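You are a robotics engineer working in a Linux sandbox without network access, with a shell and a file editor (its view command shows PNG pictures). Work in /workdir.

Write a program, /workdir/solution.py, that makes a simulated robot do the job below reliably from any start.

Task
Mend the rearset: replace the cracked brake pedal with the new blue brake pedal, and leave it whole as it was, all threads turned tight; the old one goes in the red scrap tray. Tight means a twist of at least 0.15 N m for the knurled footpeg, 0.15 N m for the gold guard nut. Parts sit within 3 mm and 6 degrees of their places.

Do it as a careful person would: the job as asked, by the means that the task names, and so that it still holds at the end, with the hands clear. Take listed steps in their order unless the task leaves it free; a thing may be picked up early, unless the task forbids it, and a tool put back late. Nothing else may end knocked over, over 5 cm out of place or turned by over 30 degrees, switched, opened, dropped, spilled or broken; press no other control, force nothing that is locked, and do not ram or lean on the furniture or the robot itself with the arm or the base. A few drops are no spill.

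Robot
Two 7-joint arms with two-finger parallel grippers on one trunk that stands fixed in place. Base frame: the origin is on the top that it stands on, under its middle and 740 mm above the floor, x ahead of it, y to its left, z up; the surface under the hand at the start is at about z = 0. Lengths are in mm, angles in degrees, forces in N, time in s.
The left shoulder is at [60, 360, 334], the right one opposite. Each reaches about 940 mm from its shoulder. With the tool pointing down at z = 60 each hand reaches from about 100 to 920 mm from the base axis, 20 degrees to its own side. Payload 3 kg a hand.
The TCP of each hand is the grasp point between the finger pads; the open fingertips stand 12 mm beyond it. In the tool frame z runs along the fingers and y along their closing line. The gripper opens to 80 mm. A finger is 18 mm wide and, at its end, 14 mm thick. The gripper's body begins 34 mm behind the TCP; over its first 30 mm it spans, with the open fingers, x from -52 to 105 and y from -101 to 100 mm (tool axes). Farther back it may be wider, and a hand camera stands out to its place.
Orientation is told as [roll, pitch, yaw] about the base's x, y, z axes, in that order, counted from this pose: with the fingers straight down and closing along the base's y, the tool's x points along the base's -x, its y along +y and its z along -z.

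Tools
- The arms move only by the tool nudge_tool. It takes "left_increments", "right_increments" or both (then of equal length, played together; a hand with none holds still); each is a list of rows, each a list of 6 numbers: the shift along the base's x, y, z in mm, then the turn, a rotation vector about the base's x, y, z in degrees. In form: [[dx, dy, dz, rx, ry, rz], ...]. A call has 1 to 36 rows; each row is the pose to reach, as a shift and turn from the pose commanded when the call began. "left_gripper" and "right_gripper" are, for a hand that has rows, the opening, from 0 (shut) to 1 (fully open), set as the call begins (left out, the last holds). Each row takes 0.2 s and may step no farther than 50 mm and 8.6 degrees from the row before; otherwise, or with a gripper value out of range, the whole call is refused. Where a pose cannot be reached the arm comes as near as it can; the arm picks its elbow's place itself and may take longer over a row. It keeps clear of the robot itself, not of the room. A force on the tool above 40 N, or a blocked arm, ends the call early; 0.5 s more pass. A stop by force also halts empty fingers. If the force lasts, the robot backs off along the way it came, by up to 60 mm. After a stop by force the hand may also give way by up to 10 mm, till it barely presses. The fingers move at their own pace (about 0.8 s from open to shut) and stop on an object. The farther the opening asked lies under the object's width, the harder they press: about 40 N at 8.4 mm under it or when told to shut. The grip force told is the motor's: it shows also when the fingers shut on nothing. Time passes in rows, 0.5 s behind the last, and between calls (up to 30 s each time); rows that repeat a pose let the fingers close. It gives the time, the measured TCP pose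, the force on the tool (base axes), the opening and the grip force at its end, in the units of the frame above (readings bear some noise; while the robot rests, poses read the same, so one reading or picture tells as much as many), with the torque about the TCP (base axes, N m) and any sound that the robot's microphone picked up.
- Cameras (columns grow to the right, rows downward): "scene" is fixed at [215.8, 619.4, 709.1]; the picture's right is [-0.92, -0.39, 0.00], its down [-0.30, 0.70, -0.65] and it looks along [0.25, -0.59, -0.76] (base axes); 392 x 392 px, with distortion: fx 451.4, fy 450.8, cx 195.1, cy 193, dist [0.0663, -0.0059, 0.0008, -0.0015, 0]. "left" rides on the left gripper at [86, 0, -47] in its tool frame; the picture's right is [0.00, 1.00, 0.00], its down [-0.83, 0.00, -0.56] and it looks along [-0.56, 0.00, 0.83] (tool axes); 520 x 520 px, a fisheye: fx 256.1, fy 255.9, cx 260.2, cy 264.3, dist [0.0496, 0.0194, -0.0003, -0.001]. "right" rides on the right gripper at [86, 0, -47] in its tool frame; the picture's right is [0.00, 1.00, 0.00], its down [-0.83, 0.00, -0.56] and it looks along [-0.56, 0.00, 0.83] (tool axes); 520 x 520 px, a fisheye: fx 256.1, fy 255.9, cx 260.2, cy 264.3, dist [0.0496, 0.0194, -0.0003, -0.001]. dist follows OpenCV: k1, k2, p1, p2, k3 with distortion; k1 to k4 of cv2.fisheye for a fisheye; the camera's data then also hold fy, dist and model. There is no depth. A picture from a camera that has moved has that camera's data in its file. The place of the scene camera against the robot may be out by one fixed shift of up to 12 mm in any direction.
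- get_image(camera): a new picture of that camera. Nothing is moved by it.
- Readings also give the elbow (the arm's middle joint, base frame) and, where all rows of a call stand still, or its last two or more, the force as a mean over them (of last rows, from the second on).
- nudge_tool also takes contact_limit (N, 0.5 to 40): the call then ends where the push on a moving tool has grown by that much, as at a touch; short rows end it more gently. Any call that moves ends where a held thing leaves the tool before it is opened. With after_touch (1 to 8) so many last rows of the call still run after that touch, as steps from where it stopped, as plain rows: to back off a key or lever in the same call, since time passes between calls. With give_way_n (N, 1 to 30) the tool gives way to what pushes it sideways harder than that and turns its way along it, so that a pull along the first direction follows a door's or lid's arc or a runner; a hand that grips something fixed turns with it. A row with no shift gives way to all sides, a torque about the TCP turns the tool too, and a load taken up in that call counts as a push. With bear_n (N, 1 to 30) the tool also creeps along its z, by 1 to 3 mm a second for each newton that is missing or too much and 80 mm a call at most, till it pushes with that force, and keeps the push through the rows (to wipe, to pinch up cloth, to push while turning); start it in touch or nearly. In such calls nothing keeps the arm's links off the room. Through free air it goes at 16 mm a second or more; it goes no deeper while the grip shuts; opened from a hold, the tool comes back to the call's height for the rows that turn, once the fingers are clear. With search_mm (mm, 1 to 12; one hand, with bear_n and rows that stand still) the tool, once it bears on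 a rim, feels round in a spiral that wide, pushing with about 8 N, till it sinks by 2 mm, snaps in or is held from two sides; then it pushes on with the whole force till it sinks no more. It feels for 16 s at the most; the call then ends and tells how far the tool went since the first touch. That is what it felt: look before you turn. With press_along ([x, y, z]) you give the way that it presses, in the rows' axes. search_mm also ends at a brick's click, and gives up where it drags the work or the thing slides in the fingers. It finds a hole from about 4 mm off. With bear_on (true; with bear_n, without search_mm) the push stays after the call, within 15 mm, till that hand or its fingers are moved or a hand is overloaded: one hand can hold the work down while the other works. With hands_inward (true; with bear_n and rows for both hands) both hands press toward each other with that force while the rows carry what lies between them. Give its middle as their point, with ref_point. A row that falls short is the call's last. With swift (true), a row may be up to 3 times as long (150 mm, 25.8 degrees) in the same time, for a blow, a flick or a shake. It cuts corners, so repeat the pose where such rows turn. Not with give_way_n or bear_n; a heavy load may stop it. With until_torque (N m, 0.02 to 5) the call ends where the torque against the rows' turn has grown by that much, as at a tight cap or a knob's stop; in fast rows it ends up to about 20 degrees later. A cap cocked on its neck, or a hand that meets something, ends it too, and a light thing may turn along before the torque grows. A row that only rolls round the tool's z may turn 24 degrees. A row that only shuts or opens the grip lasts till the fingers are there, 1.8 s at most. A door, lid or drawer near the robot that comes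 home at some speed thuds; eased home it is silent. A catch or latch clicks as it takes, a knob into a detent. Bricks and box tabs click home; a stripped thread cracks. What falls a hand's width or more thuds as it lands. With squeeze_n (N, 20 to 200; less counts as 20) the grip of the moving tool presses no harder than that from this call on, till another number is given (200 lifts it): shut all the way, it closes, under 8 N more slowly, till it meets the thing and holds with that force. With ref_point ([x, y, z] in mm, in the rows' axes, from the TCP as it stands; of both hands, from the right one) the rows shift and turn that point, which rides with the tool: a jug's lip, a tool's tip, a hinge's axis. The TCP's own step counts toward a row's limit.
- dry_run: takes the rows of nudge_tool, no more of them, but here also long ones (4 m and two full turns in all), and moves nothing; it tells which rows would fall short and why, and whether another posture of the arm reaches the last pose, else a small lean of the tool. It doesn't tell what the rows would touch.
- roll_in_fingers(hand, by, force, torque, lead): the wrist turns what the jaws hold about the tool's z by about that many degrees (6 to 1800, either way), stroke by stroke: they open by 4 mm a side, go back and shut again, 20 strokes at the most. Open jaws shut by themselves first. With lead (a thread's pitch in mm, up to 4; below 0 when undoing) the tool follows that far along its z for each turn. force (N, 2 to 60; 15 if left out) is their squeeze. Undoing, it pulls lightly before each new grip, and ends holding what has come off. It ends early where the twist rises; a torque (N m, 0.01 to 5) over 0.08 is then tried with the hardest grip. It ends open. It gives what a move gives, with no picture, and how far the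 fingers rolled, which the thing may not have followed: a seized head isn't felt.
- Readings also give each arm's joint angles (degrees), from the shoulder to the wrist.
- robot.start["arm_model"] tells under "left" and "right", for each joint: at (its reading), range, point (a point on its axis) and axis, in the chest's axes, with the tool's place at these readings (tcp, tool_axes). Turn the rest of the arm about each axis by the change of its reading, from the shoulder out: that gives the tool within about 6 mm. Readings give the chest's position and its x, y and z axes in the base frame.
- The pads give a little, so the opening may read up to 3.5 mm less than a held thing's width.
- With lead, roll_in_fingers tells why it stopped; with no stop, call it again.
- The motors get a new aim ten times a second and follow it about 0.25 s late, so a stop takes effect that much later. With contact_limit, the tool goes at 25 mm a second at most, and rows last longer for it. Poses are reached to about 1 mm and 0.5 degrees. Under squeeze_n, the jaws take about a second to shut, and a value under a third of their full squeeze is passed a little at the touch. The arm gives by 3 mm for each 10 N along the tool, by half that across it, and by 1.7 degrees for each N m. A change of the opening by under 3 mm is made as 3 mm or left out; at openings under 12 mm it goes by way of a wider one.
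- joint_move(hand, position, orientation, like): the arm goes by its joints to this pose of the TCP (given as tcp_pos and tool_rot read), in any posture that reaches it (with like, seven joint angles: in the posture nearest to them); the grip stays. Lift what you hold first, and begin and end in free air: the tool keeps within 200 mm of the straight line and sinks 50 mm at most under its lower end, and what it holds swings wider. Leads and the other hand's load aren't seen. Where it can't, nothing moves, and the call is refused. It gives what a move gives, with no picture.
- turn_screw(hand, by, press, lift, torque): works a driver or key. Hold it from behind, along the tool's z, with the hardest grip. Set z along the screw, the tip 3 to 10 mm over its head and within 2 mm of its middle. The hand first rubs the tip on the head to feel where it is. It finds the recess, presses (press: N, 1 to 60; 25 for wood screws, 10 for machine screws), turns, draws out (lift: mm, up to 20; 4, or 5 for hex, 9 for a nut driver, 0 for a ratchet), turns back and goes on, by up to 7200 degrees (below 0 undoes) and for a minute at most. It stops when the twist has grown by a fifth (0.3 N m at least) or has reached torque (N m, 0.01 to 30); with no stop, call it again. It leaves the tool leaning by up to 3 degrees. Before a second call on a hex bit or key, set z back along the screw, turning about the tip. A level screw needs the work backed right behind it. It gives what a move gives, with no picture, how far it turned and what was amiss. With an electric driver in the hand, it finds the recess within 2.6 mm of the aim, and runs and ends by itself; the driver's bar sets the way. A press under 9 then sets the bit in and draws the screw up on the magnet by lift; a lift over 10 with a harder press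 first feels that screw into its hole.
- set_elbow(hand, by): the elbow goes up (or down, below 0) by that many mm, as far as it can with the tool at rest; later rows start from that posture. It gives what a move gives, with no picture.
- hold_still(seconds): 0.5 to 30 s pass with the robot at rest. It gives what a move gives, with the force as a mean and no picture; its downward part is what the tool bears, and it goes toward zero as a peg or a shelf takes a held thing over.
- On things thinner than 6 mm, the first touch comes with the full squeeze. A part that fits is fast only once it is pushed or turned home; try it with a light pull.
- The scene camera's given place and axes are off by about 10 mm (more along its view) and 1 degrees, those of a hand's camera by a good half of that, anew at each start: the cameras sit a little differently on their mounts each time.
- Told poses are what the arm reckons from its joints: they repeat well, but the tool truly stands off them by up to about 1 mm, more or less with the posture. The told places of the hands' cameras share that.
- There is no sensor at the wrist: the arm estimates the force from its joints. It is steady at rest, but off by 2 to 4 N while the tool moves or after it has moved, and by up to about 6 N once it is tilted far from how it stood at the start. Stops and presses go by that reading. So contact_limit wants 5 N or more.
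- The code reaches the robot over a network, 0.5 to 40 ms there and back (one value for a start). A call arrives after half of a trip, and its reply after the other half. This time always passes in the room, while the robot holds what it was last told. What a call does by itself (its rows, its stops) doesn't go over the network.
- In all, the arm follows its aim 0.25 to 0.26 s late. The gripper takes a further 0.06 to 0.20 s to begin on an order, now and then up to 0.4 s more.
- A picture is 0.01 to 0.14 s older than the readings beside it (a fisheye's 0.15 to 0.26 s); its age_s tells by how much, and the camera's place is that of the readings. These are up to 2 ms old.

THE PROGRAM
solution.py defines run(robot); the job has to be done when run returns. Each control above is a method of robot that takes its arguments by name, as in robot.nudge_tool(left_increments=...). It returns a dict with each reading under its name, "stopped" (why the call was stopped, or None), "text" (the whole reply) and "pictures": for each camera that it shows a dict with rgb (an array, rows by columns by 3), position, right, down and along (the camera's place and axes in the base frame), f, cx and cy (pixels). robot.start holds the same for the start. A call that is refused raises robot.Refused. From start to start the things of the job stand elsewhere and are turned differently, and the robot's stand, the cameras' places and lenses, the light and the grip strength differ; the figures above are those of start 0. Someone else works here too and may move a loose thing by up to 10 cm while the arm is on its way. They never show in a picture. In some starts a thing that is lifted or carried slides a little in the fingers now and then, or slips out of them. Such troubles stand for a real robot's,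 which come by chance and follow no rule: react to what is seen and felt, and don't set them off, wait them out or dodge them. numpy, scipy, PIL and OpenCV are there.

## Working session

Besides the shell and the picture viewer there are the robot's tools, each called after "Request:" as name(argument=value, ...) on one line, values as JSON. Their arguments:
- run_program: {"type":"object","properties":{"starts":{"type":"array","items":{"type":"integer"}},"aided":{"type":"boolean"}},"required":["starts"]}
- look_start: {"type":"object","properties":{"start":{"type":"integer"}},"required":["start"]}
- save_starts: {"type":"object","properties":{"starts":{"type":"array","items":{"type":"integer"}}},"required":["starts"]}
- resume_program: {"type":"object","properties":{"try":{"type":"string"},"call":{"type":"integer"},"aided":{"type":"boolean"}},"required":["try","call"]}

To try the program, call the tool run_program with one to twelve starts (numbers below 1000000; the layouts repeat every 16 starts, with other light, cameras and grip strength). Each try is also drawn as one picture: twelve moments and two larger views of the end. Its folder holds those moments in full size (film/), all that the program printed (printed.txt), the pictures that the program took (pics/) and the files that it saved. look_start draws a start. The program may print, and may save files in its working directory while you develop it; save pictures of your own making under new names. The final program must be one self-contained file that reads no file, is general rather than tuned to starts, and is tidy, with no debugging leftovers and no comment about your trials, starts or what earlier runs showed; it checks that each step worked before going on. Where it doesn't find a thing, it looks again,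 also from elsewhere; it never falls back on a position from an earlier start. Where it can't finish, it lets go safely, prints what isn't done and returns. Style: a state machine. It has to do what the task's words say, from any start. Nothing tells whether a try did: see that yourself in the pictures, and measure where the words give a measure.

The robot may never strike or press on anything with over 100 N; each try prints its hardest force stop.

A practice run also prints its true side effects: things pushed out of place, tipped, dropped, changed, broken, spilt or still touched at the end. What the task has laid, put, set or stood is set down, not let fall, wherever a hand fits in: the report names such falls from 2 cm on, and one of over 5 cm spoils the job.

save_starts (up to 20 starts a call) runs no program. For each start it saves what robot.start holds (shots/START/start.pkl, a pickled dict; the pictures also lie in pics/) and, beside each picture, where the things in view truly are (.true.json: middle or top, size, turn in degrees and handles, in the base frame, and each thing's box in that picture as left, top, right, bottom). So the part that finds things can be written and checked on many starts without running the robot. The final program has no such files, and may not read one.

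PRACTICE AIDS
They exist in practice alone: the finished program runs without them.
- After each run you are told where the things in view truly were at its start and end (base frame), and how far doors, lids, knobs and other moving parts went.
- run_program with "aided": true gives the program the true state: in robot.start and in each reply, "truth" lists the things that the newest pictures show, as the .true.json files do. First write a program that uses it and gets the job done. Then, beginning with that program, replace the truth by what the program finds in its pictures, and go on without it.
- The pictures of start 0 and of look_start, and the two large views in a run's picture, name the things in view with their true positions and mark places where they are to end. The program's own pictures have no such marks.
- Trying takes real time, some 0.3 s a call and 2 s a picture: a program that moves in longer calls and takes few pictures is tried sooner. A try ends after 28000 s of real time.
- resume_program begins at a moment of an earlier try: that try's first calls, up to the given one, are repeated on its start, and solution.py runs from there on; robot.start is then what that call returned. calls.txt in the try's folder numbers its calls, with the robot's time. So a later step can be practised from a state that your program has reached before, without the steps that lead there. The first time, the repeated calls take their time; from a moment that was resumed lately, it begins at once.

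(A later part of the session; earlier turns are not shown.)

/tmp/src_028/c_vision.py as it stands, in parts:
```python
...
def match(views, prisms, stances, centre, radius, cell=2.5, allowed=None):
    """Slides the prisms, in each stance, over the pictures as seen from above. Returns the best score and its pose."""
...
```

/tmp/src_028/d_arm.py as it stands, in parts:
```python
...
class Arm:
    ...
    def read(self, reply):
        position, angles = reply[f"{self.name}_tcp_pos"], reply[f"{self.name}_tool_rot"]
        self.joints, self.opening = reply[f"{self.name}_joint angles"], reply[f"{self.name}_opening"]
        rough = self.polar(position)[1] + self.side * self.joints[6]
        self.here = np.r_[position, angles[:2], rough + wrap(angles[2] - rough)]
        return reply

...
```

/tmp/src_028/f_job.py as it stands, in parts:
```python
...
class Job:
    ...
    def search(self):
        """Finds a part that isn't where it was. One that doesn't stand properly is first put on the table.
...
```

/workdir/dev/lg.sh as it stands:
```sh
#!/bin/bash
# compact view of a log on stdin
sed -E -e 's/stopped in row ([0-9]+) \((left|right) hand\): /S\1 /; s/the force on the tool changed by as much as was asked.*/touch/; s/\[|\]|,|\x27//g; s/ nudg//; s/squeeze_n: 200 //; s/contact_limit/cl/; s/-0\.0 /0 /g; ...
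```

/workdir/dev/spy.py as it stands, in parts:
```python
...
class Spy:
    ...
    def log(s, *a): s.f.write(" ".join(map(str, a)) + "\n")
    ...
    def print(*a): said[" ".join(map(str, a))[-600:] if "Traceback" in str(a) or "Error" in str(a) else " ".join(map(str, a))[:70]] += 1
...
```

```bash
cd /workdir && L=runs/029_start50/log.txt; grep -E "^ +[0-9]+ [0-9]+ L " $L | awk '$1<290' | sed -E 's/.*-> (\[[^]]*\]) (\[[^]]*\]) F .* j (\[[^]]*\]).*/\1 \2 \3/' | awk 'NR%8==0' | tail -14;  grep -E "^ +[0-9]+ [0-9]+ L " $L | awk '$1<286' | tail -7 | dev/lg.sh 200; echo; sed -n 640,680p $L | dev/lg.sh 200
```

```text
[301.6, 25.8, 81.7] [-0.2, 0.1, 150.6] [55, 10, -1, 154, 0, 17, -155]
[302.0, 26.0, 79.0] [0.1, -0.1, 11.5] [101, 14, -41, 152, 29, 19, 45]
[400.2, 30.1, 97.9] [0.0, 0.2, -164.9] [63, 14, -17, 142, 10, 24, -128]
[356.8, 18.3, 78.9] [0.0, 0.1, -164.8] [66, 15, -15, 146, 11, 20, -123]
[311.8, -22.9, 81.7] [-0.4, 0.2, 147.9] [69, 15, -11, 145, 6, 21, -160]
[312.9, -23.2, 76.7] [0.1, 0.0, 8.8] [114, 27, -51, 142, 46, 29, 33]
[313.5, -22.0, 75.9] [0.4, 0.1, 148.7] [70, 16, -12, 145, 11, 20, -163]
[312.4, -23.5, 76.6] [-0.1, 0.0, 8.3] [116, 28, -52, 141, 48, 30, 31]
[313.0, -23.5, 76.9] [-0.2, -0.1, 148.6] [74, 16, -15, 144, 11, 21, -163]
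[312.5, -23.1, 83.8] [0.1, -0.1, 147.7] [76, 15, -18, 145, 13, 22, -165]
[400.2, -270.9, 13.0] [0.0, -0.1, -60.1] [86, 62, -32, 80, 38, 49, -18]
[259.9, 12.2, 81.2] [-0.1, 0.1, -85.0] [107, 12, -41, 154, 26, 18, -44]
[460.9, -291.3, 18.8] [0.0, 0.1, -45.1] [79, 71, -35, 60, 39, 59, -2]
[603.4, 122.8, 429.9] [0.0, -0.2, -128.4] [133, -35, -89, 95, -35, 86, -82]
 252 510 L 1x0 0 0 0 0 0 {gripper: 0.37} -> 460.9 -291.3 18.7 0 0.1 -45.1 F 0.2 0.8 3.6 op 29.2 j 79 71 -35 60 39 59 -2 
 253 511 L 4x0 0 45 0 0 0 -> 460.3 -290.8 64.4 -0.1 -0.1 -44.9 F 0.8 0.7 2.1 op 29.2 j 80 66 -36 64 38 61 -2 
 254 512 L 2x0 0 9.6 0 0 0 -> 460.4 -290.5 73.6 -0.1 -0.1 -44.9 F 2.5 1.6 1.1 op 29.2 j 80 65 -36 64 37 61 -2 
 255 513 L 2x11.7 0 0.4 0.1 0 0 -> 471.7 -290.2 73.8 -0.1 -0.1 -44.9 F 0.2 1.3 2.8 op 29.2 j 78 66 -36 62 37 62 -2 
 258 516 L 7x0 0 251.5 0 0 0 -> 472.4 -290.5 325.5 0 -0.1 -44.9 F 0.4 1.1 3 op 29.2 j 74 54 -38 44 30 89 4 
 259 521 L 23x179.8 577.2 104.5 0 0.1 43.6 -> 652.1 286.7 430.4 -0.1 0.1 -1.4 F 0.7 1.2 2.8 op 29.2 j 70 16 -71 96 15 79 -5 
 260 525 L 16x-222.1 333.3 -0.4 0.1 -0.1 36.4 -> 429.2 619.6 429.4 0.1 -0.3 34.9 F 2 0.4 2.3 op 29.2 j 34 -39 -54 124 -31 83 26 

 = left blue pedal table pose 325.39 -338.06 0 0 0 113.17 grip 123 -7.7 36 0 0 45 aside goal 340.19 192.33 4 0 0 -174.71 tray cpu 0.2
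SIGHT blue pedal t=648
 378 649 L 13x-198.8 -76.4 -250.5 5.1 2.5 -44.9 -> 437.5 -131.1 431.5 5 2.5 -157.8 F 0.9 2.4 2.7 op 33.2 j 164 -37 -90 94 -40 82 -81 {left hand out of reach approached as fa: row 1 (row 1: joint 1 at 
 380 PIC left
 = left blue pedal table pose 325.51 -338.15 0 0 0 113.17 grip 123 -7.7 36 0 0 45 aside goal 340.19 192.33 4 0 0 -174.71 tray cpu 0.2
 T blue 314 -302 23 114 tilt 0 0 46 inhand 195.9 76.3 -408.9 -88.2
GRASP blue pedal t=650
 381 651 L 12x-153.3 -91 -251.5 5.1 2.5 -43.9 -> 436.6 -131.6 431.4 5.1 2.5 -158.3 F 0 1 1.5 op 33.2 j 164 -36 -90 94 -39 81 -82 {left hand out of reach approached as fa: row 1 (row 1: joint 1 at its 
TROUBLE the left arm cant reach its aim
 T blue 314 -302 23 114 tilt 0 0 46 inhand 194.6 77. -408.8 -87.7
RECOVER blue pedal t=651
 382 652 L 2x0 0 -1.4 0 0 0 -> 436.2 -131.5 429.6 5.1 2.4 -158.3 F -0.3 -0.3 1.2 op 33.2 j 164 -36 -90 95 -39 81 -82 
 T blue 314 -302 23 114 tilt 0 0 46 inhand 193.5 77.3 -407.3 -87.7
PLAN blue pedal t=652
 383 653 L 2x0 0 0.4 0 0 0 -> 436.2 -131.4 429.7 5.1 2.4 -158.3 F -0.4 -0.3 1.3 op 33.2 j 164 -36 -90 95 -39 81 -82 
 384 658 L 23x80.9 647.6 0.3 -3.8 5.2 157.5 -> 516.6 515.8 430.1 1.2 0.2 -0.8 F 0.7 0.9 1.7 op 33.2 j 58 -37 -60 118 -33 84 7 
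 385 660 L 6x-86.6 104.2 -0.1 -1.1 -0.6 35.8 -> 429.9 620.3 430.8 -0.1 0.1 35 F 1.2 -1.2 1.4 op 33.2 j 38 -42 -56 122 -34 86 29 
 = right blue pedal table pose 325.51 -338.15 0 0 0 113.17 grip 123 -7.7 36 0 30 -90 aside goal 340.19 192.33 4 0 0 -174.71 tray cpu 0.2
SIGHT blue pedal t=660
 386 664 R 15x-82.8 428.1 0 -0.3 -0.1 58.1 -> 347.1 -191.9 429.4 -0.3 0.2 22.8 F -1.9 0.2 2 op 47.3 j 25 -42 4 142 2 80 5 
 387 666 R 9x0.2 0.3 -329 0.4 -0.1 0.4 -> 347.1 -191.5 101.2 0.2 -0.1 23.2 F 0.4 -0.9 1.9 op 47.3 j 24 -4 7 168 3 16 5 
 389 PIC right
 = right blue pedal table pose 325.74 -338.27 0 0 0 113.43 grip 123 -7.7 36 0 30 -90 aside goal 340.19 192.33 4 0 0 -174.71 tray cpu 0.2
 T blue 314 -302 23 114 tilt 0 0 46 inhand -74.1 -88.8 -77.6 90.8
GRASP blue pedal t=667
 390 668 R 1x0 0 0 0 0 0 {gripper: 0.41} -> 347 -191.5 101.1 0.2 -0.1 23.2 F 0.1 -0.9 1.9 op 33.2 j 24 -4 7 168 3 16 5 
 391 669 R 2x0 0 11.2 0 0 0 -> 347.3 -191.4 112.2 0.2 -0.2 23.2 F -0.1 -0.8 2.1 op 33.2 j 24 -7 7 168 3 18 5 
 392 670 R 6x-63.4 -30.9 0.1 -12.1 27.7 0.3 -> 284.1 -222.5 112.9 -0.1 29.8 23.4 F 2 -1.4 1.2 op 33.2 j 24 -4 6 160 4 53 3 
 393 672 R 2x-0.2 0.2 -36.9 0 0.2 0 -> 283.8 -222.8 75.1 0.3 30.3 23.6 F 3.8 -2.3 -0.3 op 33.2 j 23 4 6 160 4 46 3 
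 394 674 R 8x0.1 0.5 -31.1 -0.1 -0.4 0 {cl: 9} -> 283.8 -221.8 43.9 -0.1 29.9 23.5 F 1.3 -0.7 1.4 op 33.2 j 24 10 6 159 3 40 4 
 395 676 R 8x0.1 -0.5 -7.9 0 0.1 -0.1 {cl: 9} -> 283.9 -222.6 36.1 -0.1 29.9 23.5 F 2.9 0.8 0.3 op 33.2 j 24 12 6 159 3 39 4 
 396 677 R 1x0 0 0 0 0 0 {gripper: 0} -> 283.9 -222.6 36.1 0 29.9 23.5 F 2.8 0.6 0.8 op 15 j 24 12 6 159 3 39 4 
 = right blue pedal table pose 325.74 -338.27 0 0 0 113.43 grip 123 -7.7 36.1 -0.1 29.9 -89.93 aside goal 340.19 192.33 4 0 0 -174.71 tray cpu 0
 T blue 314 -301 23 114 tilt 0 0 46 inhand 3.4 -83.9 -13.2 90.5
LIFT blue pedal t=677
 397 678 R 3x0 0 12 0 0 0 {cl: 15} -> 283.6 -221.9 48.4 0 29.9 23.5 F 2.6 -0.2 -1 op 15 j 23 10 6 159 3 41 3 
 T blue 314 -300 35 114 tilt 0 12 58 inhand 3.9 -83.7 -13.2 90.5
CARRY blue pedal t=678
 398 679 R 2x0 0 38 0 0 0 -> 284.2 -222.3 86.3 0 29.9 23.5 F 2.4 -0.7 -0.7 op 15 j 23 1 7 160 4 48 3 
 399 680 R 4x34.3 -55.3 0.1 -0.1 0 21.6 -> 318.8 -277.9 87 0.1 30.1 45.1 F 1.2 -0.6 0.7 op 15 j 20 2 3 160 -15 48 -9 
 400 681 R 2x-0.3 0.3 -18.9 0 -0.3 0.1 -> 317.9 -277.6 67.7 -0.3 29.9 44.9 F 2.3 -0.5 -0.1 op 15 j 20 6 3 160 -17 44 -8 
```

```bash
cd /workdir && python3 - <<'E'
import re,glob,numpy as np,collections
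# joint 3 at rest pose and overall stats across logs
rest=[];mx=[]
for L in sorted(glob.glob('runs/0[12]*/log.txt')):
    m3=collections.defaultdict(float)
    for l in open(L):
        m=re.match(r' +(\d+) (\d+) ([LR]) .*-> (\[[^]]*\]) (\[[^]]*\]) F .* j (\[[^]]*\])',l)
        if not m: continue
        p=eval(m[4]); j=eval(m[6])
        m3[m[3]]=max(m3[m[3]],abs(j[2]))
        if abs(p[0]-430)<3 and abs(abs(p[1])-620)<3: rest.append((L[5:-8],m[3],j))
    if m3: mx.append((L[5:-8],int(max(m3.values()))))
print(' '.join('%s:%d'%(a.replace('_start','_'),b) for a,b in mx if a>='017'))
print(sorted(collections.Counter(round(abs(j[2])/10)*10 for r,h,j in rest).items()))
for r in rest:
    if abs(r[2][2])>55: print(r)
E
```

```text
017_15:79 017_26:77 017_4:79 017_5:78 017_8:78 017_9:77 019_32:81 019_33:81 019_34:124 019_35:82 019_37:82 019_38:64 019_39:81 019_41:157 019_43:146 019_44:128 019_45:76 019_46:140 020_33:116 020_34:137 020_39:142 020_44:132 020_45:142 020_46:125 021_0:73 021_1:143 021_2:53 021_3:131 021_4:77 021_5:138 021_6:141 021_8:126 023_17:147 023_21:140 023_25:145 023_30:72 023_42:83 023_9:138 024_25:156 025_0:124 025_12:74 025_2:164 025_3:139 025_5:146 025_8:142 026_12:54 027_12:53 029_50:93 029_51:66 029_54:141 029_55:138
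[(0, 129), (10, 106), (20, 233), (30, 64), (40, 88), (50, 24), (60, 5), (120, 57), (130, 12), (140, 2)]
('013_start13', 'L', [-134, 51, 122, 122, -41, 91, 35])
('014_start17', 'L', [-133, 52, 122, 122, -42, 92, 35])
('016_start12', 'L', [-130, 56, 122, 121, -45, 95, 38])
('016_start14', 'L', [-114, 77, 125, 119, -60, 113, 50])
('016_start15', 'L', [-131, 55, 122, 121, -44, 94, 37])
('016_start2', 'L', [-135, 50, 122, 122, -41, 91, 34])
('019_start34', 'L', [-118, 72, 124, 119, -56, 107, 47])
('019_start41', 'R', [-125, 62, 122, 120, -49, 100, 42])
('019_start43', 'R', [-144, 40, 126, 123, -32, 84, 27])
('019_start46', 'R', [-133, 52, 122, 121, -42, 92, 36])
('020_start34', 'L', [93, 29, -137, 124, 20, 78, -17])
('020_start45', 'L', [70, 45, -124, 123, 36, 87, -30])
('020_start45', 'L', [-131, 54, 122, 121, -44, 94, 37])
('021_start1', 'R', [-141, 44, 124, 123, -35, 86, 30])
('021_start3', 'L', [-120, 69, 123, 119, -54, 106, 46])
('021_start3', 'L', [-120, 69, 123, 119, -54, 105, 45])
('021_start3', 'L', [-120, 69, 123, 119, -54, 105, 45])
('021_start3', 'L', [-120, 69, 123, 120, -54, 105, 46])
('021_start8', 'L', [-112, 79, 126, 118, -61, 115, 50])
('021_start8', 'L', [-116, 75, 124, 119, -58, 110, 49])
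('023_start17', 'R', [-145, 40, 126, 123, -32, 84, 27])
('023_start17', 'L', [-128, 59, 122, 121, -47, 97, 40])
('023_start21', 'R', [-132, 53, 122, 122, -43, 93, 37])
('023_start25', 'R', [-114, 78, 126, 118, -60, 114, 50])
('023_start25', 'R', [-114, 77, 125, 119, -60, 112, 50])
('023_start25', 'R', [-114, 77, 125, 119, -60, 112, 50])
('023_start25', 'R', [-114, 77, 125, 118, -60, 112, 50])
('023_start9', 'L', [-131, 55, 122, 121, -44, 94, 37])
('024_start25', 'R', [-114, 77, 125, 119, -60, 113, 50])
('024_start25', 'R', [-114, 77, 125, 118, -60, 113, 50])
('024_start25', 'L', [-144, 40, 126, 123, -32, 84, 28])
('024_start25', 'L', [-132, 54, 122, 122, -43, 93, 36])
('025_start0', 'L', [51, -57, -58, 121, -46, 96, 39])
('025_start0', 'R', [-141, 44, 124, 123, -35, 86, 30])
('025_start2', 'R', [-143, 42, 125, 123, -33, 85, 28])
('025_start2', 'R', [-141, 43, 124, 123, -34, 86, 29])
('025_start2', 'R', [-144, 40, 125, 123, -32, 85, 28])
('025_start2', 'R', [-141, 43, 124, 123, -34, 86, 29])
('025_start2', 'R', [-144, 40, 125, 123, -32, 84, 27])
('025_start2', 'L', [-130, 56, 122, 121, -45, 95, 38])
('025_start2', 'L', [-130, 56, 122, 122, -45, 94, 38])
('025_start2', 'L', [-130, 56, 122, 121, -45, 95, 38])
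('025_start2', 'R', [-145, 40, 126, 123, -31, 84, 27])
('025_start2', 'L', [-130, 56, 122, 121, -45, 95, 38])
('025_start2', 'L', [-116, 75, 124, 119, -58, 111, 49])
('025_start2', 'L', [-116, 75, 124, 119, -58, 110, 48])
('025_start2', 'L', [-116, 75, 125, 119, -59, 111, 49])
('025_start2', 'R', [-142, 42, 125, 123, -33, 85, 28])
('025_start2', 'L', [-116, 75, 125, 119, -59, 111, 49])
('025_start2', 'L', [-112, 79, 126, 118, -61, 115, 51])
('025_start2', 'L', [-113, 79, 126, 118, -61, 115, 50])
('025_start2', 'L', [-118, 72, 124, 119, -57, 108, 48])
('025_start2', 'L', [-118, 72, 124, 119, -56, 108, 47])
('025_start2', 'L', [-128, 58, 122, 121, -46, 96, 39])
('025_start2', 'L', [-128, 58, 122, 121, -46, 96, 39])
('025_start2', 'L', [-128, 58, 122, 121, -47, 97, 40])
('025_start2', 'R', [-143, 41, 125, 123, -33, 85, 28])
('025_start2', 'L', [-128, 58, 122, 121, -47, 97, 40])
('025_start3', 'L', [-110, 83, 128, 118, -64, 118, 52])
('025_start3', 'L', [-118, 73, 124, 119, -57, 108, 48])
('025_start3', 'L', [-119, 71, 123, 119, -55, 107, 46])
('025_start3', 'L', [-110, 82, 127, 118, -63, 118, 52])
('025_start3', 'L', [-110, 82, 127, 118, -63, 118, 52])
('025_start3', 'R', [43, -47, -57, 122, -38, 88, 33])
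('025_start3', 'R', [42, -46, -57, 122, -38, 88, 32])
('025_start3', 'R', [43, -47, -57, 122, -38, 89, 32])
('025_start3', 'L', [-139, 46, 123, 122, -36, 88, 31])
('025_start5', 'R', [-129, 56, 122, 121, -45, 95, 38])
('025_start5', 'R', [-129, 56, 122, 121, -45, 95, 38])
('025_start5', 'R', [-131, 55, 122, 121, -44, 94, 38])
('025_start5', 'R', [-131, 55, 122, 121, -44, 94, 38])
('025_start5', 'R', [-131, 54, 122, 122, -44, 94, 37])
('025_start5', 'R', [-132, 53, 122, 121, -42, 92, 36])
('025_start5', 'L', [-145, 40, 126, 123, -31, 84, 27])
('025_start8', 'L', [100, 26, -142, 124, 16, 77, -13])
('029_start50', 'L', [38, -42, -56, 122, -34, 86, 29])
```

```bash
cd /workdir && python3 - <<'E'
import re,glob,numpy as np,collections
rows=[]
for L in sorted(glob.glob('runs/0[12]*/log.txt')):
    if L[5:8]<'017': continue
    cur={}
    for l in open(L):
        m=re.match(r' +(\d+) (\d+) ([LR]) .*-> (\[[^]]*\]) (\[[^]]*\]) F .* j (\[[^]]*\])',l)
        if not m: continue
        p=eval(m[4]); j=eval(m[6]); h=m[3]
        if abs(p[0]-430)<3 and abs(abs(p[1])-620)<3:
            if h in cur and cur[h][2]>5: rows.append((L[5:-8],h,*cur[h]))
            cur[h]=[j[2],0,0,0]
        elif h in cur:
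            cur[h][1]=max(cur[h][1],j[0]); cur[h][2]+=1; cur[h][3]=max(cur[h][3],j[2])
d=collections.defaultdict(list)
for r in rows: d[round(r[2]/10)*10].append(r)
for k in sorted(d): print(k,len(d[k]),'max j1',np.percentile([r[3] for r in d[k]],[50,90,100]),'rolled',sum(r[5]>95 for r in d[k]))
E
grep -h "joint 1 at its end" runs/0[12]*/log.txt | wc -l; grep -l "joint 1 at its end" runs/0[12]*/log.txt; grep -h " join " runs/02[0-9]*/log.txt | tail -5 | dev/lg.sh 260
```

```text
-60 3 max j1 [115.  127.8 131. ] rolled 0
-50 4 max j1 [ 86.  144.5 164. ] rolled 0
-40 24 max j1 [ 84.  85. 157.] rolled 6
-30 16 max j1 [ 54.5 109.5 155. ] rolled 6
-20 63 max j1 [ 55.  113.8 164. ] rolled 8
-10 18 max j1 [42.5 51.9 56. ] rolled 2
0 43 max j1 [ 48.  64. 129.] rolled 12
10 8 max j1 [35.  44.5 48. ] rolled 2
20 3 max j1 [20.  44.8 51. ] rolled 2
30 7 max j1 [ 0. 20. 50.] rolled 5
40 8 max j1 [0. 0. 0.] rolled 8
50 5 max j1 [0. 0. 0.] rolled 5
120 11 max j1 [ 0. 14. 37.] rolled 11
130 5 max j1 [10.  38.8 40. ] rolled 5
36
runs/029_start50/log.txt
 595 1043 R join {position: 429.6 -620.4 430.1 orientation: 0 0 np.float64(-34.89999999999998) like: -35.16643603579288 -15 0 120 0 75 np.float64(-0.26643603579288566)} -> 429.5 -620.1 429.8 0 0 -34.9 F 0.2 1.4 2.2 op 75.6 j -34 -20 -1 125 0 75 0 
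 697 1220 L join {position: 430 619.8 429.7 orientation: 0 0 np.float64(35.39999999999998) like: -35.07507856753356 -15 0 120 0 75 np.float64(0.32492143246643224)} -> 430.4 619.6 429.7 -0.3 0 35.2 F 0.9 -0.3 -0.8 op 28.9 j -36 -20 0 125 0 74 0 
 2 358 L join {position: 376.2 -168.1 430 orientation: 0 0 -59.08892408956205 like: 59.08892408956205 -15 0 120 0 75 0} -> 376.5 -167.9 430.2 0.2 0 -59.1 F 1.6 0.6 1.2 op 40.7 j 59 10 0 92 0 79 0 
 288 581 R join {position: 430.2 -619.7 430 orientation: 0 0 -35.05014738477485 like: -35.05014738477485 -15 0 120 0 75 0} -> 430.1 -620 429.9 -0.1 -0.2 -35.2 F -1.8 2.3 1.1 op 47.4 j -35 -20 0 125 0 74 0 
 284 585 R join {position: 429.6 -619.6 430 orientation: 0 0 -35.08347387909274 like: -35.08347387909274 -15 0 120 0 75 0} -> 429.3 -619 429.3 0.1 -0.1 -34.8 F -0.1 -2.7 2.1 op 47 j -34 -20 -1 125 0 74 0 
```

```bash
cd /workdir && L=runs/029_start55/log.txt; grep -n "TROUBLE\|above 40\|40 N\|limit" $L | grep -v contact_limit | dev/lg.sh 300; grep -n "stopped in" $L | grep -v "changed by as much" | dev/lg.sh 330
```

```text
451:TROUBLE the right arm S3 the held thing left the tool
450: 322 651 R 3x0 0 80.1 0 0 0 -> 441.2 251.1 111.1 -0.3 0 -179.3 F 0.3 -2.5 2.2 op 0 j 24 58 47 82 -46 60 -100 S3 the held thing left the tool; the commanded pose is now the measured one 
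451:TROUBLE the right arm S3 the held thing left the tool
535: 367 729 R 5x0 0 0 0 0 0 {bear_n: 14 search_mm: 4} -> 231.4 12.5 79.5 0 0.1 -139.2 F -0.3 -2.3 2.3 op 19.8 j -11 31 66 149 -61 32 -113 S5 it sank and bears again or is held from two sides; the commanded pose is now the measured one {the right tool went since the first touc: -0.6 -1.3 -3.7}
665: 458 1071 L 14x0.2 -0.1 -14.3 -0.1 0.3 -0.1 {cl: 6} -> 178.3 -5.1 108.3 0 -0.2 -7.3 F -3.8 2.3 1 op 22.2 j 48 1 24 159 -2 20 66 S14 the force on the tool passed its limit at 52 N (the readings are from after the stop); the commanded pose is now the me 
```

```bash
cd /workdir && L=runs/029_start55/log.txt; sed -n 640,690p $L | dev/lg.sh 330; for f in runs/02[0-9]*/log.txt; do grep -H "passed its limit" $f | dev/lg.sh 200; done
```

```text
 443 1046 L 23x190.9 -583.7 0 0 -0.1 -33.3 -> 620.9 36.6 429.1 0.2 0.2 1.8 F -2.6 1.1 0.2 op 41.2 j 23 16 8 82 -2 82 33 
 444 1049 L 13x-217.6 -338 -35.6 -0.2 -0.2 -16.8 -> 403 -301.1 393.9 -0.1 -0.2 -15 F -3.2 0.6 -0.7 op 41.2 j 54 43 17 47 -11 91 51 
 445 1051 L 8x0.3 -0.3 -258.9 0.1 0.2 0 -> 402.6 -301.3 135.4 -0.1 -0.2 -15 F -1.2 -0.1 0.9 op 41.2 j 52 49 15 75 -13 57 54 
 447 PIC left
 = left footpeg table pose 360.19 -289.67 0 0 0 -15 grip 0 0 56 0 0 0 goal 231.38 63.54 59 0 0 -137.23 jig cpu 0.1
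 T footpeg 360 -289 40 0 tilt 0 0 80 inhand -45.3 0.6 -95.1 15
GRASP footpeg t=1052
 448 1054 L 3x-43.1 11.4 0 0.1 0.2 0 -> 360.2 -291 135.3 -0.2 0.4 -15 F -1.6 0.7 0 op 41.2 j 53 44 16 85 -13 53 57 
 449 1055 L 2x0 1.3 -39.3 0.1 -0.4 0 -> 359.7 -289.3 95.7 -0.1 -0.1 -15 F -2.6 1.2 -1.7 op 41.2 j 54 47 14 85 -14 49 58 
 450 1057 L 8x0.5 -0.4 -31.7 0.1 0.1 0 {cl: 9} -> 360.7 -290 63.9 0.4 0.1 -15 F -1.9 -0.5 -0.2 op 41.2 j 54 51 14 84 -14 48 58 
 451 1059 L 8x-0.5 0.3 -7.9 -0.4 0 0 {cl: 9} -> 360.6 -290.1 56.5 -0.1 -0.1 -14.9 F 0.3 0.6 0.4 op 41.2 j 54 51 14 84 -14 46 58 
 452 1060 L 1x0 0 0 0 0 0 {gripper: 0} -> 360.5 -290.1 55.8 -0.1 -0.1 -14.9 F -0.9 0.5 0.3 op 22.2 j 54 51 13 84 -15 46 58 
 = left footpeg table pose 360.19 -289.67 0 0 0 -15 grip 0 0 56.5 -0.1 -0.1 0.1 goal 231.38 63.54 59 0 0 -137.23 jig cpu 0
 T footpeg 360 -290 40 0 tilt 0 0 80 inhand -0.5 -0. -15.8 14.9
LIFT footpeg t=1060
 453 1061 L 3x0 0 12 0 0 0 {cl: 15} -> 360.1 -289.8 67.8 -0.1 -0.1 -14.9 F -3.1 0.4 -1.8 op 22.2 j 54 50 14 84 -14 47 58 
 T footpeg 360 -289 52 0 tilt 0 12 92 inhand -0.3 0.8 -15.8 14.9
CARRY footpeg t=1061
 454 1063 L 4x0 0 121.7 0 0 0 -> 360.4 -289.5 189.5 -0.1 -0.1 -14.9 F -3 0 -2.3 op 22.2 j 53 39 16 84 -12 58 56 
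 455 1065 L 10x-182.1 285 0 0 0 7.9 -> 178.3 -4 189.1 -0.1 0 -7.3 F -3 -0.8 -1.3 op 22.2 j 52 -15 22 158 9 36 58 
 456 1066 L 3x0 -0.5 -49.6 0 -0.1 0.3 -> 178.3 -5 140.5 -0.2 0 -6.9 F -2 -0.5 0.8 op 22.2 j 50 -6 23 159 5 26 61 
 = left footpeg hand pose 360.19 -289.67 0 0 0 -15 grip 0 0 56.5 -0.1 -0.1 0.1 goal 178.28 -4.47 47 0 0 -7.12 jig cpu 0.1
 T footpeg 178 -6 125 8 tilt 0 85 165 inhand -0.2 -1. -15.5 14.9
MOUNT footpeg t=1066
 457 1068 L 5x0 0.5 -19 0.1 -0.1 -0.1 {cl: 9} -> 178.1 -4.4 120.8 0 -0.4 -6.9 F -2 0 -1 op 22.2 j 49 -2 24 160 1 22 65 
 458 1071 L 14x0.2 -0.1 -14.3 -0.1 0.3 -0.1 {cl: 6} -> 178.3 -5.1 108.3 0 -0.2 -7.3 F -3.8 2.3 1 op 22.2 j 48 1 24 159 -2 20 66 S14 the force on the tool passed its limit at 52 N (the readings are from after the stop); the commanded pose is now the me 
 T footpeg 178 -6 93 8 tilt 0 53 133 inhand -0.2 -0.9 -15.3 15.3
TIGHTEN footpeg t=1071
 459 1080 L roll {by: 220 force: 35 lead: 1.5 torque: 0.3} -> 177.2 -4.4 107.4 0 0 132.9 F -1 0.2 0.9 op 35.2 j 41 1 31 159 -2 20 -154 {fingers rolled: 220 strokes: 2}
 460 1084 L 15x0 0 0 0 0 -139.9 -> 177.2 -4 107.8 0.1 0.1 -7.1 F -2.2 -0.3 0 op 35.2 j 45 1 27 159 -1 20 66 
 461 1084 L 2x1.1 -0.5 1.3 -0.1 -0.1 0.1 -> 178.3 -4.9 108.9 0.1 0.1 -7.2 F -2.3 0 0.8 op 35.2 j 45 1 27 159 -1 20 66 
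 462 1094 L roll {by: 220 force: 35 lead: 1.5 torque: 0.3} -> 177.2 -4.7 108 0.1 0.2 132.9 F -2.4 1.3 -0.9 op 35.9 j 38 1 34 160 -2 19 -154 {fingers rolled: 220 strokes: 2}
 463 1097 L 15x0 0 0 0 0 -139.9 -> 177.6 -3.6 108 0.3 -0.2 -7.1 F -1.6 -0.6 -0.3 op 35.9 j 43 1 29 159 -2 20 67 
 464 1098 L 2x0.7 -0.9 0.2 -0.3 0.2 0.1 -> 178.2 -4.8 108 -0.3 0.3 -7.1 F -1.6 0.4 -1 op 35.9 j 43 1 29 159 0 20 65 
 465 1108 L roll {by: 220 force: 35 lead: 1.5 torque: 0.3} -> 177.4 -4.3 108 0.3 0.3 133.2 F -0.7 1.5 -0.8 op 35.9 j 35 1 36 160 -2 19 -154 {fingers rolled: 220 strokes: 2}
 466 1111 L 15x0 0 0 0 0 -140.2 -> 177.5 -4.7 107.9 0.1 0 -7.3 F -2.1 -0.3 0.2 op 35.9 j 41 1 31 159 -2 20 66 
 467 1112 L 2x0.8 0.2 -0.7 -0.1 0 0.3 -> 178.5 -4.6 106.7 0 0.1 -6.9 F -1.4 0.1 -0.5 op 35.9 j 41 2 31 159 -2 20 67 
 468 1121 L roll {by: 220 force: 35 lead: 1.5 torque: 0.3} -> 177.1 -4.6 105.9 -0.1 0 133.1 F -1.5 -0.5 0.5 op 35.2 j 31 2 40 159 -4 19 -152 {fingers rolled: 220 strokes: 2}
 469 1125 L 15x0 0 0 0 0 -140.1 -> 177.2 -4.8 106.3 -0.1 0.2 -7 F -3.3 1.4 1.7 op 35.2 j 39 2 32 159 -2 19 66 
 470 1126 L 2x1.1 0.3 0 0.1 -0.2 0 -> 178.1 -3.7 106.1 0 -0.3 -7.1 F -3.5 1.4 1.9 op 35.2 j 39 2 32 160 -3 19 67 
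 471 1135 L roll {by: 220 force: 35 lead: 1.5 torque: 0.3} -> 177.4 -4.9 106.7 0 0.1 133.1 F -4.1 2.3 0.3 op 35.9 j 31 2 41 159 -3 20 -152 {fingers rolled: 220 strokes: 2}
 472 1139 L 15x0 0 0 0 0 -140.1 -> 177.6 -4.8 106.8 -0.1 0.1 -7.3 F -1.5 2.2 -0.5 op 35.9 j 39 2 33 159 -2 20 66 
 473 1140 L 2x0.7 0.3 -1.4 0.1 -0.1 0.3 -> 178.4 -4.7 105.4 -0.1 0.1 -6.8 F -3.2 1.4 0.3 op 35.9 j 38 2 33 159 -2 19 67 
 474 1149 L roll {by: 220 force: 35 lead: 1.5 torque: 0.3} -> 176.9 -4 104.3 -0.1 0.1 133.2 F -2.4 0.1 0.9 op 35.9 j 27 2 44 159 -5 19 -151 {fingers rolled: 220 strokes: 2}
 475 1152 L 15x0 0 0 0 0 -140.2 -> 176.7 -4.1 104.3 0.1 -0.3 -7.2 F -4.6 0.3 1.6 op 35.9 j 38 2 33 159 -4 19 68 
 476 1153 L 2x1.6 -0.4 0.2 -0.1 0.3 0.2 -> 178 -4.2 104.6 0.1 0.2 -6.7 F -3.4 0.6 1.1 op 35.9 j 38 2 33 159 -3 19 67 
 477 1169 L roll {by: 220 force: 35 lead: 1.5 torque: 0.3} -> 177.5 -4 104.4 0 0.3 -76.3 F -2.2 -1 0 op 34.9 j 35 2 37 159 -4 20 -1 the twist at the wrist rose to the torque asked for {fingers rolled: 109 strokes: 3}
 T footpeg 178 -6 87 7 tilt 0 47 127 inhand 2.2 0. -17.4 83.3
RELEASE footpeg t=1169
 478 1170 L 4x0 0 45 0 0 0 -> 177.5 -3.9 149.5 0.1 0.3 -76.2 F -1.3 1.1 -1 op 34.9 j 37 -9 37 159 11 28 -12 
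 T footpeg 178 -6 87 7 tilt 0 47 127 inhand 2.5 -0.1 -62.5 83.2
runs/020_start45/log.txt: 444 1012 L 14x0.4 0.1 -14.8 0 -0.1 0.1 {cl: 6} -> 175.8 -64.3 109.2 -0.1 -0.1 -9.9 F -0.7 -3.1 -3.2 op 23 j 36 10 37 149 -14 24 75 S13 the force on the tool passed its limit 
runs/020_start46/log.txt: 437 1000 R 14x0.6 0.5 -14.5 0.1 0.1 -0.1 {cl: 6} -> 218.2 -0.5 109 -0.2 0 -138.5 F -0.8 2.3 -2.1 op 23 j 29 2 37 158 -4 20 -153 S13 the force on the tool passed its limit at 
runs/029_start55/log.txt: 458 1071 L 14x0.2 -0.1 -14.3 -0.1 0.3 -0.1 {cl: 6} -> 178.3 -5.1 108.3 0 -0.2 -7.3 F -3.8 2.3 1 op 22.2 j 48 1 24 159 -2 20 66 S14 the force on the tool passed its limit at 5
```

```bash
cd /workdir && python3 - <<'E'
import re,glob,numpy as np
for L in sorted(glob.glob('runs/0*/log.txt')):
    st='';lines=open(L).read().split('\n')
    for i,l in enumerate(lines):
        if re.match('[A-Z]+ ',l) and not l.startswith('TROUBLE'): st=l
        m=re.search(r'passed its limit at (\d+)',l)
        if m: print(L[5:-8],st,m[1])
print()
# lateral offsets of the footpeg at mounting
for L in sorted(glob.glob('runs/0*/log.txt')):
    if L[5:8]<'017': continue
    t=open(L).read()
    m=re.search(r'T footpeg (\[[^]]*\]).*inhand (\[[^]]*\]).*\nMOUNT footpeg.*\n((?:.*\n){1,4}?) +T footpeg (\[[^]]*\]).*inhand (\[[^]]*\])',t)
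    if m:
        last=m[3].strip().split('\n')[-1]; g=re.search(r'-> (\[[^]]*\]) (\[[^]]*\]) F (\[[^]]*\]) op ([\d.]+)',last); s=re.search(r'row (\d+)',last)
        print(L[5:-8],m[2],m[5],g[2],g[3],g[4],s and s[1],'SPIKE' if 'passed' in last else '')
E
```

```text
013_start1 UNSCREW footpeg t=103 50
013_start1 UNSCREW footpeg t=103 50
015_start18  40
016_start9 UNSCREW footpeg t=112 43
016_start9 UNSCREW footpeg t=112 43
019_start44 UNSCREW footpeg t=105 54
019_start44 UNSCREW footpeg t=105 54
019_start46 CARRY footpeg t=1129 84
019_start46 CARRY footpeg t=1129 84
019_start46 CARRY footpeg t=1131 40
019_start46 CARRY footpeg t=1131 40
019_start46 CARRY footpeg t=1132 57
019_start46 CARRY footpeg t=1132 57
019_start46 CARRY footpeg t=1134 64
019_start46 CARRY footpeg t=1134 64
019_start46 CARRY footpeg t=1136 49
019_start46 CARRY footpeg t=1136 49
019_start46 CARRY footpeg t=1137 66
019_start46 CARRY footpeg t=1137 66
019_start46 CARRY footpeg t=1139 54
019_start46 CARRY footpeg t=1139 54
019_start46 CARRY footpeg t=1140 58
019_start46 CARRY footpeg t=1140 58
019_start46 CARRY footpeg t=1142 44
019_start46 CARRY footpeg t=1142 44
019_start46 CARRY footpeg t=1144 52
019_start46 CARRY footpeg t=1144 52
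019_start46 CARRY footpeg t=1146 54
019_start46 CARRY footpeg t=1146 54
019_start46 CARRY footpeg t=1147 42
019_start46 CARRY footpeg t=1147 42
019_start46 CARRY footpeg t=1149 41
019_start46 CARRY footpeg t=1149 41
019_start46 CARRY footpeg t=1151 40
019_start46 CARRY footpeg t=1151 40
019_start46 CARRY footpeg t=1152 51
019_start46 CARRY footpeg t=1152 51
019_start46 CARRY footpeg t=1154 48
019_start46 CARRY footpeg t=1154 48
019_start46 CARRY footpeg t=1156 51
019_start46 CARRY footpeg t=1156 51
019_start46 CARRY footpeg t=1157 66
019_start46 CARRY footpeg t=1157 66
019_start46 CARRY footpeg t=1159 49
019_start46 CARRY footpeg t=1159 49
019_start46 CARRY footpeg t=1161 55
019_start46 CARRY footpeg t=1161 55
019_start46 CARRY footpeg t=1163 49
019_start46 CARRY footpeg t=1163 49
019_start46 CARRY footpeg t=1164 70
019_start46 CARRY footpeg t=1164 70
019_start46 CARRY footpeg t=1166 59
019_start46 CARRY footpeg t=1166 59
019_start46 CARRY footpeg t=1168 60
019_start46 CARRY footpeg t=1168 60
019_start46 CARRY footpeg t=1170 48
019_start46 CARRY footpeg t=1170 48
019_start46 CARRY footpeg t=1172 40
019_start46 CARRY footpeg t=1172 40
019_start46 CARRY footpeg t=1174 65
019_start46 CARRY footpeg t=1174 65
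019_start46 CARRY footpeg t=1175 60
019_start46 CARRY footpeg t=1175 60
019_start46 CARRY footpeg t=1177 66
019_start46 CARRY footpeg t=1177 66
019_start46 CARRY footpeg t=1179 64
019_start46 CARRY footpeg t=1179 64
019_start46 CARRY footpeg t=1181 41
019_start46 CARRY footpeg t=1181 41
019_start46 CARRY footpeg t=1183 49
019_start46 CARRY footpeg t=1183 49
019_start46 CARRY footpeg t=1185 49
019_start46 CARRY footpeg t=1185 49
019_start46 CARRY footpeg t=1187 49
019_start46 CARRY footpeg t=1187 49
019_start46 CARRY footpeg t=1188 50
019_start46 CARRY footpeg t=1188 50
019_start46 CARRY footpeg t=1190 49
019_start46 CARRY footpeg t=1190 49
019_start46 CARRY footpeg t=1192 66
019_start46 CARRY footpeg t=1192 66
019_start46 CARRY footpeg t=1194 64
019_start46 CARRY footpeg t=1194 64
019_start46 CARRY footpeg t=1196 66
019_start46 CARRY footpeg t=1196 66
019_start46 CARRY footpeg t=1198 48
019_start46 CARRY footpeg t=1198 48
019_start46 CARRY footpeg t=1200 49
019_start46 CARRY footpeg t=1200 49
019_start46 CARRY footpeg t=1202 40
019_start46 CARRY footpeg t=1202 40
019_start46 CARRY footpeg t=1204 52
019_start46 CARRY footpeg t=1204 52
019_start46 CARRY footpeg t=1206 66
019_start46 CARRY footpeg t=1206 66
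019_start46 CARRY footpeg t=1208 63
019_start46 CARRY footpeg t=1208 63
019_start46 CARRY footpeg t=1210 59
019_start46 CARRY footpeg t=1210 59
019_start46 CARRY footpeg t=1212 48
019_start46 CARRY footpeg t=1212 48
019_start46 CARRY footpeg t=1214 63
019_start46 CARRY footpeg t=1214 63
019_start46 CARRY footpeg t=1216 74
019_start46 CARRY footpeg t=1216 74
019_start46 CARRY footpeg t=1218 56
019_start46 CARRY footpeg t=1218 56
019_start46 CARRY footpeg t=1220 53
019_start46 CARRY footpeg t=1220 53
020_start45 MOUNT footpeg t=1008 47
020_start46 MOUNT footpeg t=995 44
029_start55 MOUNT footpeg t=1066 52

019_start32 [  0.3  -0.2 -15.2] [  0.4  -0.1 -15.3] [0.2, 0.1, -1.8] [-0.7, -0.4, -0.4] 23.1 13 
019_start33 [  0.9  -0.3 -16.1] [  0.5  -0.4 -16.9] [0.2, 0.1, -137.9] [-0.2, 0.6, 2.6] 22.9 13 
019_start35 [ -0.9   0.1 -16.2] [ -0.2  -0.4 -16.3] [0.2, 0.2, -1.6] [0.5, 1.7, -0.4] 22.2 14 
019_start37 [  0.1  -0.7 -16.1] [  0.5  -0.7 -16.2] [0.0, -0.2, -137.9] [-2.9, -0.5, -4.5] 22.9 12 
019_start38 [ -0.6   0.2 -16.2] [ -0.    0.8 -16. ] [0.1, 0.0, -0.4] [0.1, 1.9, 2.7] 23.0 13 
019_start39 [  0.3  -0.2 -16.7] [  0.3   0.3 -16.7] [0.0, 0.2, -7.0] [-0.6, 0.0, -0.4] 22.8 13 
019_start41 [  0.1  -0.3 -16.1] [ -0.5  -0.2 -15.9] [0.1, 0.4, -11.6] [-1.0, 0.9, -1.5] 22.4 13 
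019_start43 [  0.4  -0.8 -16.1] [ -0.4   0.1 -15.8] [0.0, -0.4, -2.2] [0.5, -3.6, -0.8] 22.7 13 
019_start44 [ -1.1   0.1 -15.6] [ -0.7  -0.6 -15.5] [0.0, -0.2, -141.0] [2.3, -0.8, -1.1] 22.6 5 
019_start45 [  0.4  -0.1 -16.3] [ -0.1  -0.7 -15.8] [0.1, -0.1, -9.4] [-0.7, -0.7, -0.6] 22.4 13 
020_start33 [ -0.6  -0.1 -16.2] [ -0.1  -0.1 -16.3] [0.0, 0.2, -138.2] [-2.6, 0.6, 1.9] 22.6 13 
020_start34 [  1.    0.6 -16.4] [  0.4   0.1 -15.9] [-0.1, -0.2, 1.2] [0.7, -1.2, 1.2] 22.2 13 
020_start39 [  0.5   0.  -16.3] [  0.1   0.4 -16. ] [-0.1, 0.0, -7.2] [-0.8, -0.7, -0.9] 22.2 5 
020_start44 [ -1.1  -0.6 -16.5] [ -0.6  -0.5 -16.7] [-0.1, 0.1, -141.5] [1.7, 0.4, -0.5] 22.6 13 
020_start45 [ -0.2  -0.4 -16.5] [  0.1   0.4 -16.2] [-0.1, -0.1, -9.9] [-0.7, -3.1, -3.2] 23.0 13 SPIKE
020_start46 [  0.7  -0.3 -15.8] [ -0.2  -0.5 -16. ] [-0.2, 0.0, -138.5] [-0.8, 2.3, -2.1] 23.0 13 SPIKE
023_start17 [  0.7   0.1 -16.1] [  0.3  -0.3 -15.7] [0.0, -0.4, -138.1] [-1.1, -1.2, 0.3] 22.6 13 
023_start21 [ -0.8  -0.4 -16. ] [ -0.5  -0.5 -16.3] [0.3, -0.1, -137.8] [-2.0, 1.1, 2.4] 22.9 5 
023_start30 [  0.4   0.2 -16.1] [  0.7   1.  -16.2] [-0.2, -0.1, -1.5] [0.1, 0.9, 0.2] 22.9 13 
023_start42 [  0.2  -0.1 -15.9] [ -0.5   0.  -15.7] [-0.4, 0.1, -137.3] [-0.9, 1.3, 0.1] 22.8 12 
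023_start9 [ -0.8   0.4 -15.2] [ -1.3  -0.4 -15.7] [0.0, 0.2, -11.8] [-1.6, -0.1, 1.7] 22.3 12 
029_start50 [  1.2   0.3 -16.5] [  0.3  -0.3 -16.4] [0.0, -0.2, 1.2] [-0.2, 0.8, 3.7] 22.3 13 
029_start51 [  0.4  -0.1 -16.6] [  0.1  -0.2 -16.9] [0.0, 0.1, -1.8] [-1.1, 1.4, 2.2] 22.2 13 
029_start54 [  0.3  -0.7 -16.2] [  0.5   0.1 -16.6] [0.2, -0.5, -0.5] [-2.1, 2.4, -1.7] 22.7 13 
029_start55 [ -0.2  -1.  -15.5] [ -0.2  -0.9 -15.3] [0.0, -0.2, -7.3] [-3.8, 2.3, 1.0] 22.2 14 SPIKE
```

```bash
cd /workdir && ls runs/028_start54/pics | grep png | tr '\n' ' '; grep -c . runs/028_start54/calls.txt; grep -n "get_image\|roll\|joint" runs/028_start54/calls.txt | awk -F: '{print $2}' | awk '{printf "%s(%s)%s ", $1,int($2),substr($4,1,1)}'; cat dev/show.py | head -30
```

```text
000_left.png 000_right.png 000_scene.png 011_right.png 017_right.png 023_right.png 028_right.png 032_right.png 036_right.png 039_right.png 049_left.png 055_left.png 061_left.png 066_left.png 070_left.png 074_left.png 077_left.png 139_left.png 211_right.png 216_right.png 228_right.png 233_right.png 249_left.png 254_left.png 258_left.png 267_left.png 272_left.png 277_left.png 287_right.png 292_right.png 299_right.png 314_left.png 319_left.png 334_right.png 339_right.png 353_left.png 359_left.png 363_left.png 368_left.png 373_left.png 378_left.png 387_right.png 392_right.png 398_right.png 422_left.png 428_left.png 449_left.png 453_left.png 524_left.png 548_left.png 554_right.png 573_right.png 581_left.png 616_left.png 619_left.png 637_left.png 641_left.png 661_left.png 712_left.png 717_left.png 720_left.png 724_left.png 729_left.png 734_left.png 739_left.png 788_left.png 827_left.png 764
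9(13)g 14(18)g 19(25)g 23(31)g 26(35)g 29(40)g 32(44)g 39(59)g 44(64)g 49(72)g 53(77)g 56(82)g 59(86)g 62(91)g 112(201)g 174(349)g 179(355)g 190(370)g 195(377)g 209(410)g 214(417)g 218(421)g 221(433)j 226(440)g 231(446)g 236(453)g 240(467)j 245(474)g 250(479)g 256(488)g 260(502)j 270(519)g 275(526)g 289(556)g 294(563)g 307(595)g 312(602)g 316(606)g 321(611)g 326(616)g 331(624)g 339(640)g 344(645)g 350(654)g 373(696)g 378(704)g 399(737)g 402(742)g 470(893)g 489(929)j 493(935)g 499(949)g 517(981)g 525(1001)g 559(1054)g 562(1056)g 579(1082)g 583(1087)g 603(1118)g 618(1157)r 621(1171)r 624(1184)r 627(1198)r 630(1211)r 633(1225)r 636(1239)r 639(1252)r 642(1265)r 645(1293)r 651(1302)g 656(1308)g 659(1313)g 663(1318)g 667(1322)g 672(1330)g 677(1337)g 691(1372)r 694(1385)r 697(1399)r 700(1412)r 703(1426)r 706(1439)r 709(1453)r 712(1466)r 715(1479)r 718(1501)r 724(1509)g 738(1538)r 741(1551)r 744(1565)r 747(1579)r 750(1593)r 753(1606)r 756(1627)r 762(1633)g """show.py run:logline:key[:skip] ... crops round the true place of a thing in the first picture after that log line"""
exec(open('/workdir/dev/lib.py').read())
def pics_after(run,line):
    L=open('/workdir/runs/%s/log.txt'%run).readlines()[line:]; M={m['n']:m for m in metas(run)}
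    return [M[int(l.split()[0])] for l in L if ' PIC ' in l]
def crop(run,m,key,box=110,scale=3,cls=None):
    v=mview(run,m); T=[t for t in m['truth'] or [] if key in t['name'] and 'centre' in t]
    T=sorted(T,key=lambda t:np.linalg.norm(np.array(t['centre'][:2])-m['here'][:2]))
    c=np.clip(v.project(T[0]['centre']),box/2,520-box/2) if T else np.array([260,260]); x,y=(c-box/2).astype(int)
    im=v.rgb if cls is None else np.uint8(np.dstack([v.classes[k] for k in cls])*255)
    out=cv2.resize(im[y:y+box,x:x+box],None,fx=scale,fy=scale,interpolation=cv2.INTER_CUBIC)[::-1,::-1].copy()
    cv2.putText(out,'%s %d %s'%(run[9:],m['n'],'' if T else 'none'),(3,14),0,.5,(255,255,0),1); return out
if __name__=='__main__':
    ims=[]
    for a in sys.argv[1:]:
        r,line,key,ks,*box=a.split(':'); M=pics_after(r,int(line)); box=int(box[0]) if box else 150
        ims+=[crop(r,M[int(k)],key,box,300/box) for k in ks.split(',')]
    sheet(ims,4)
```

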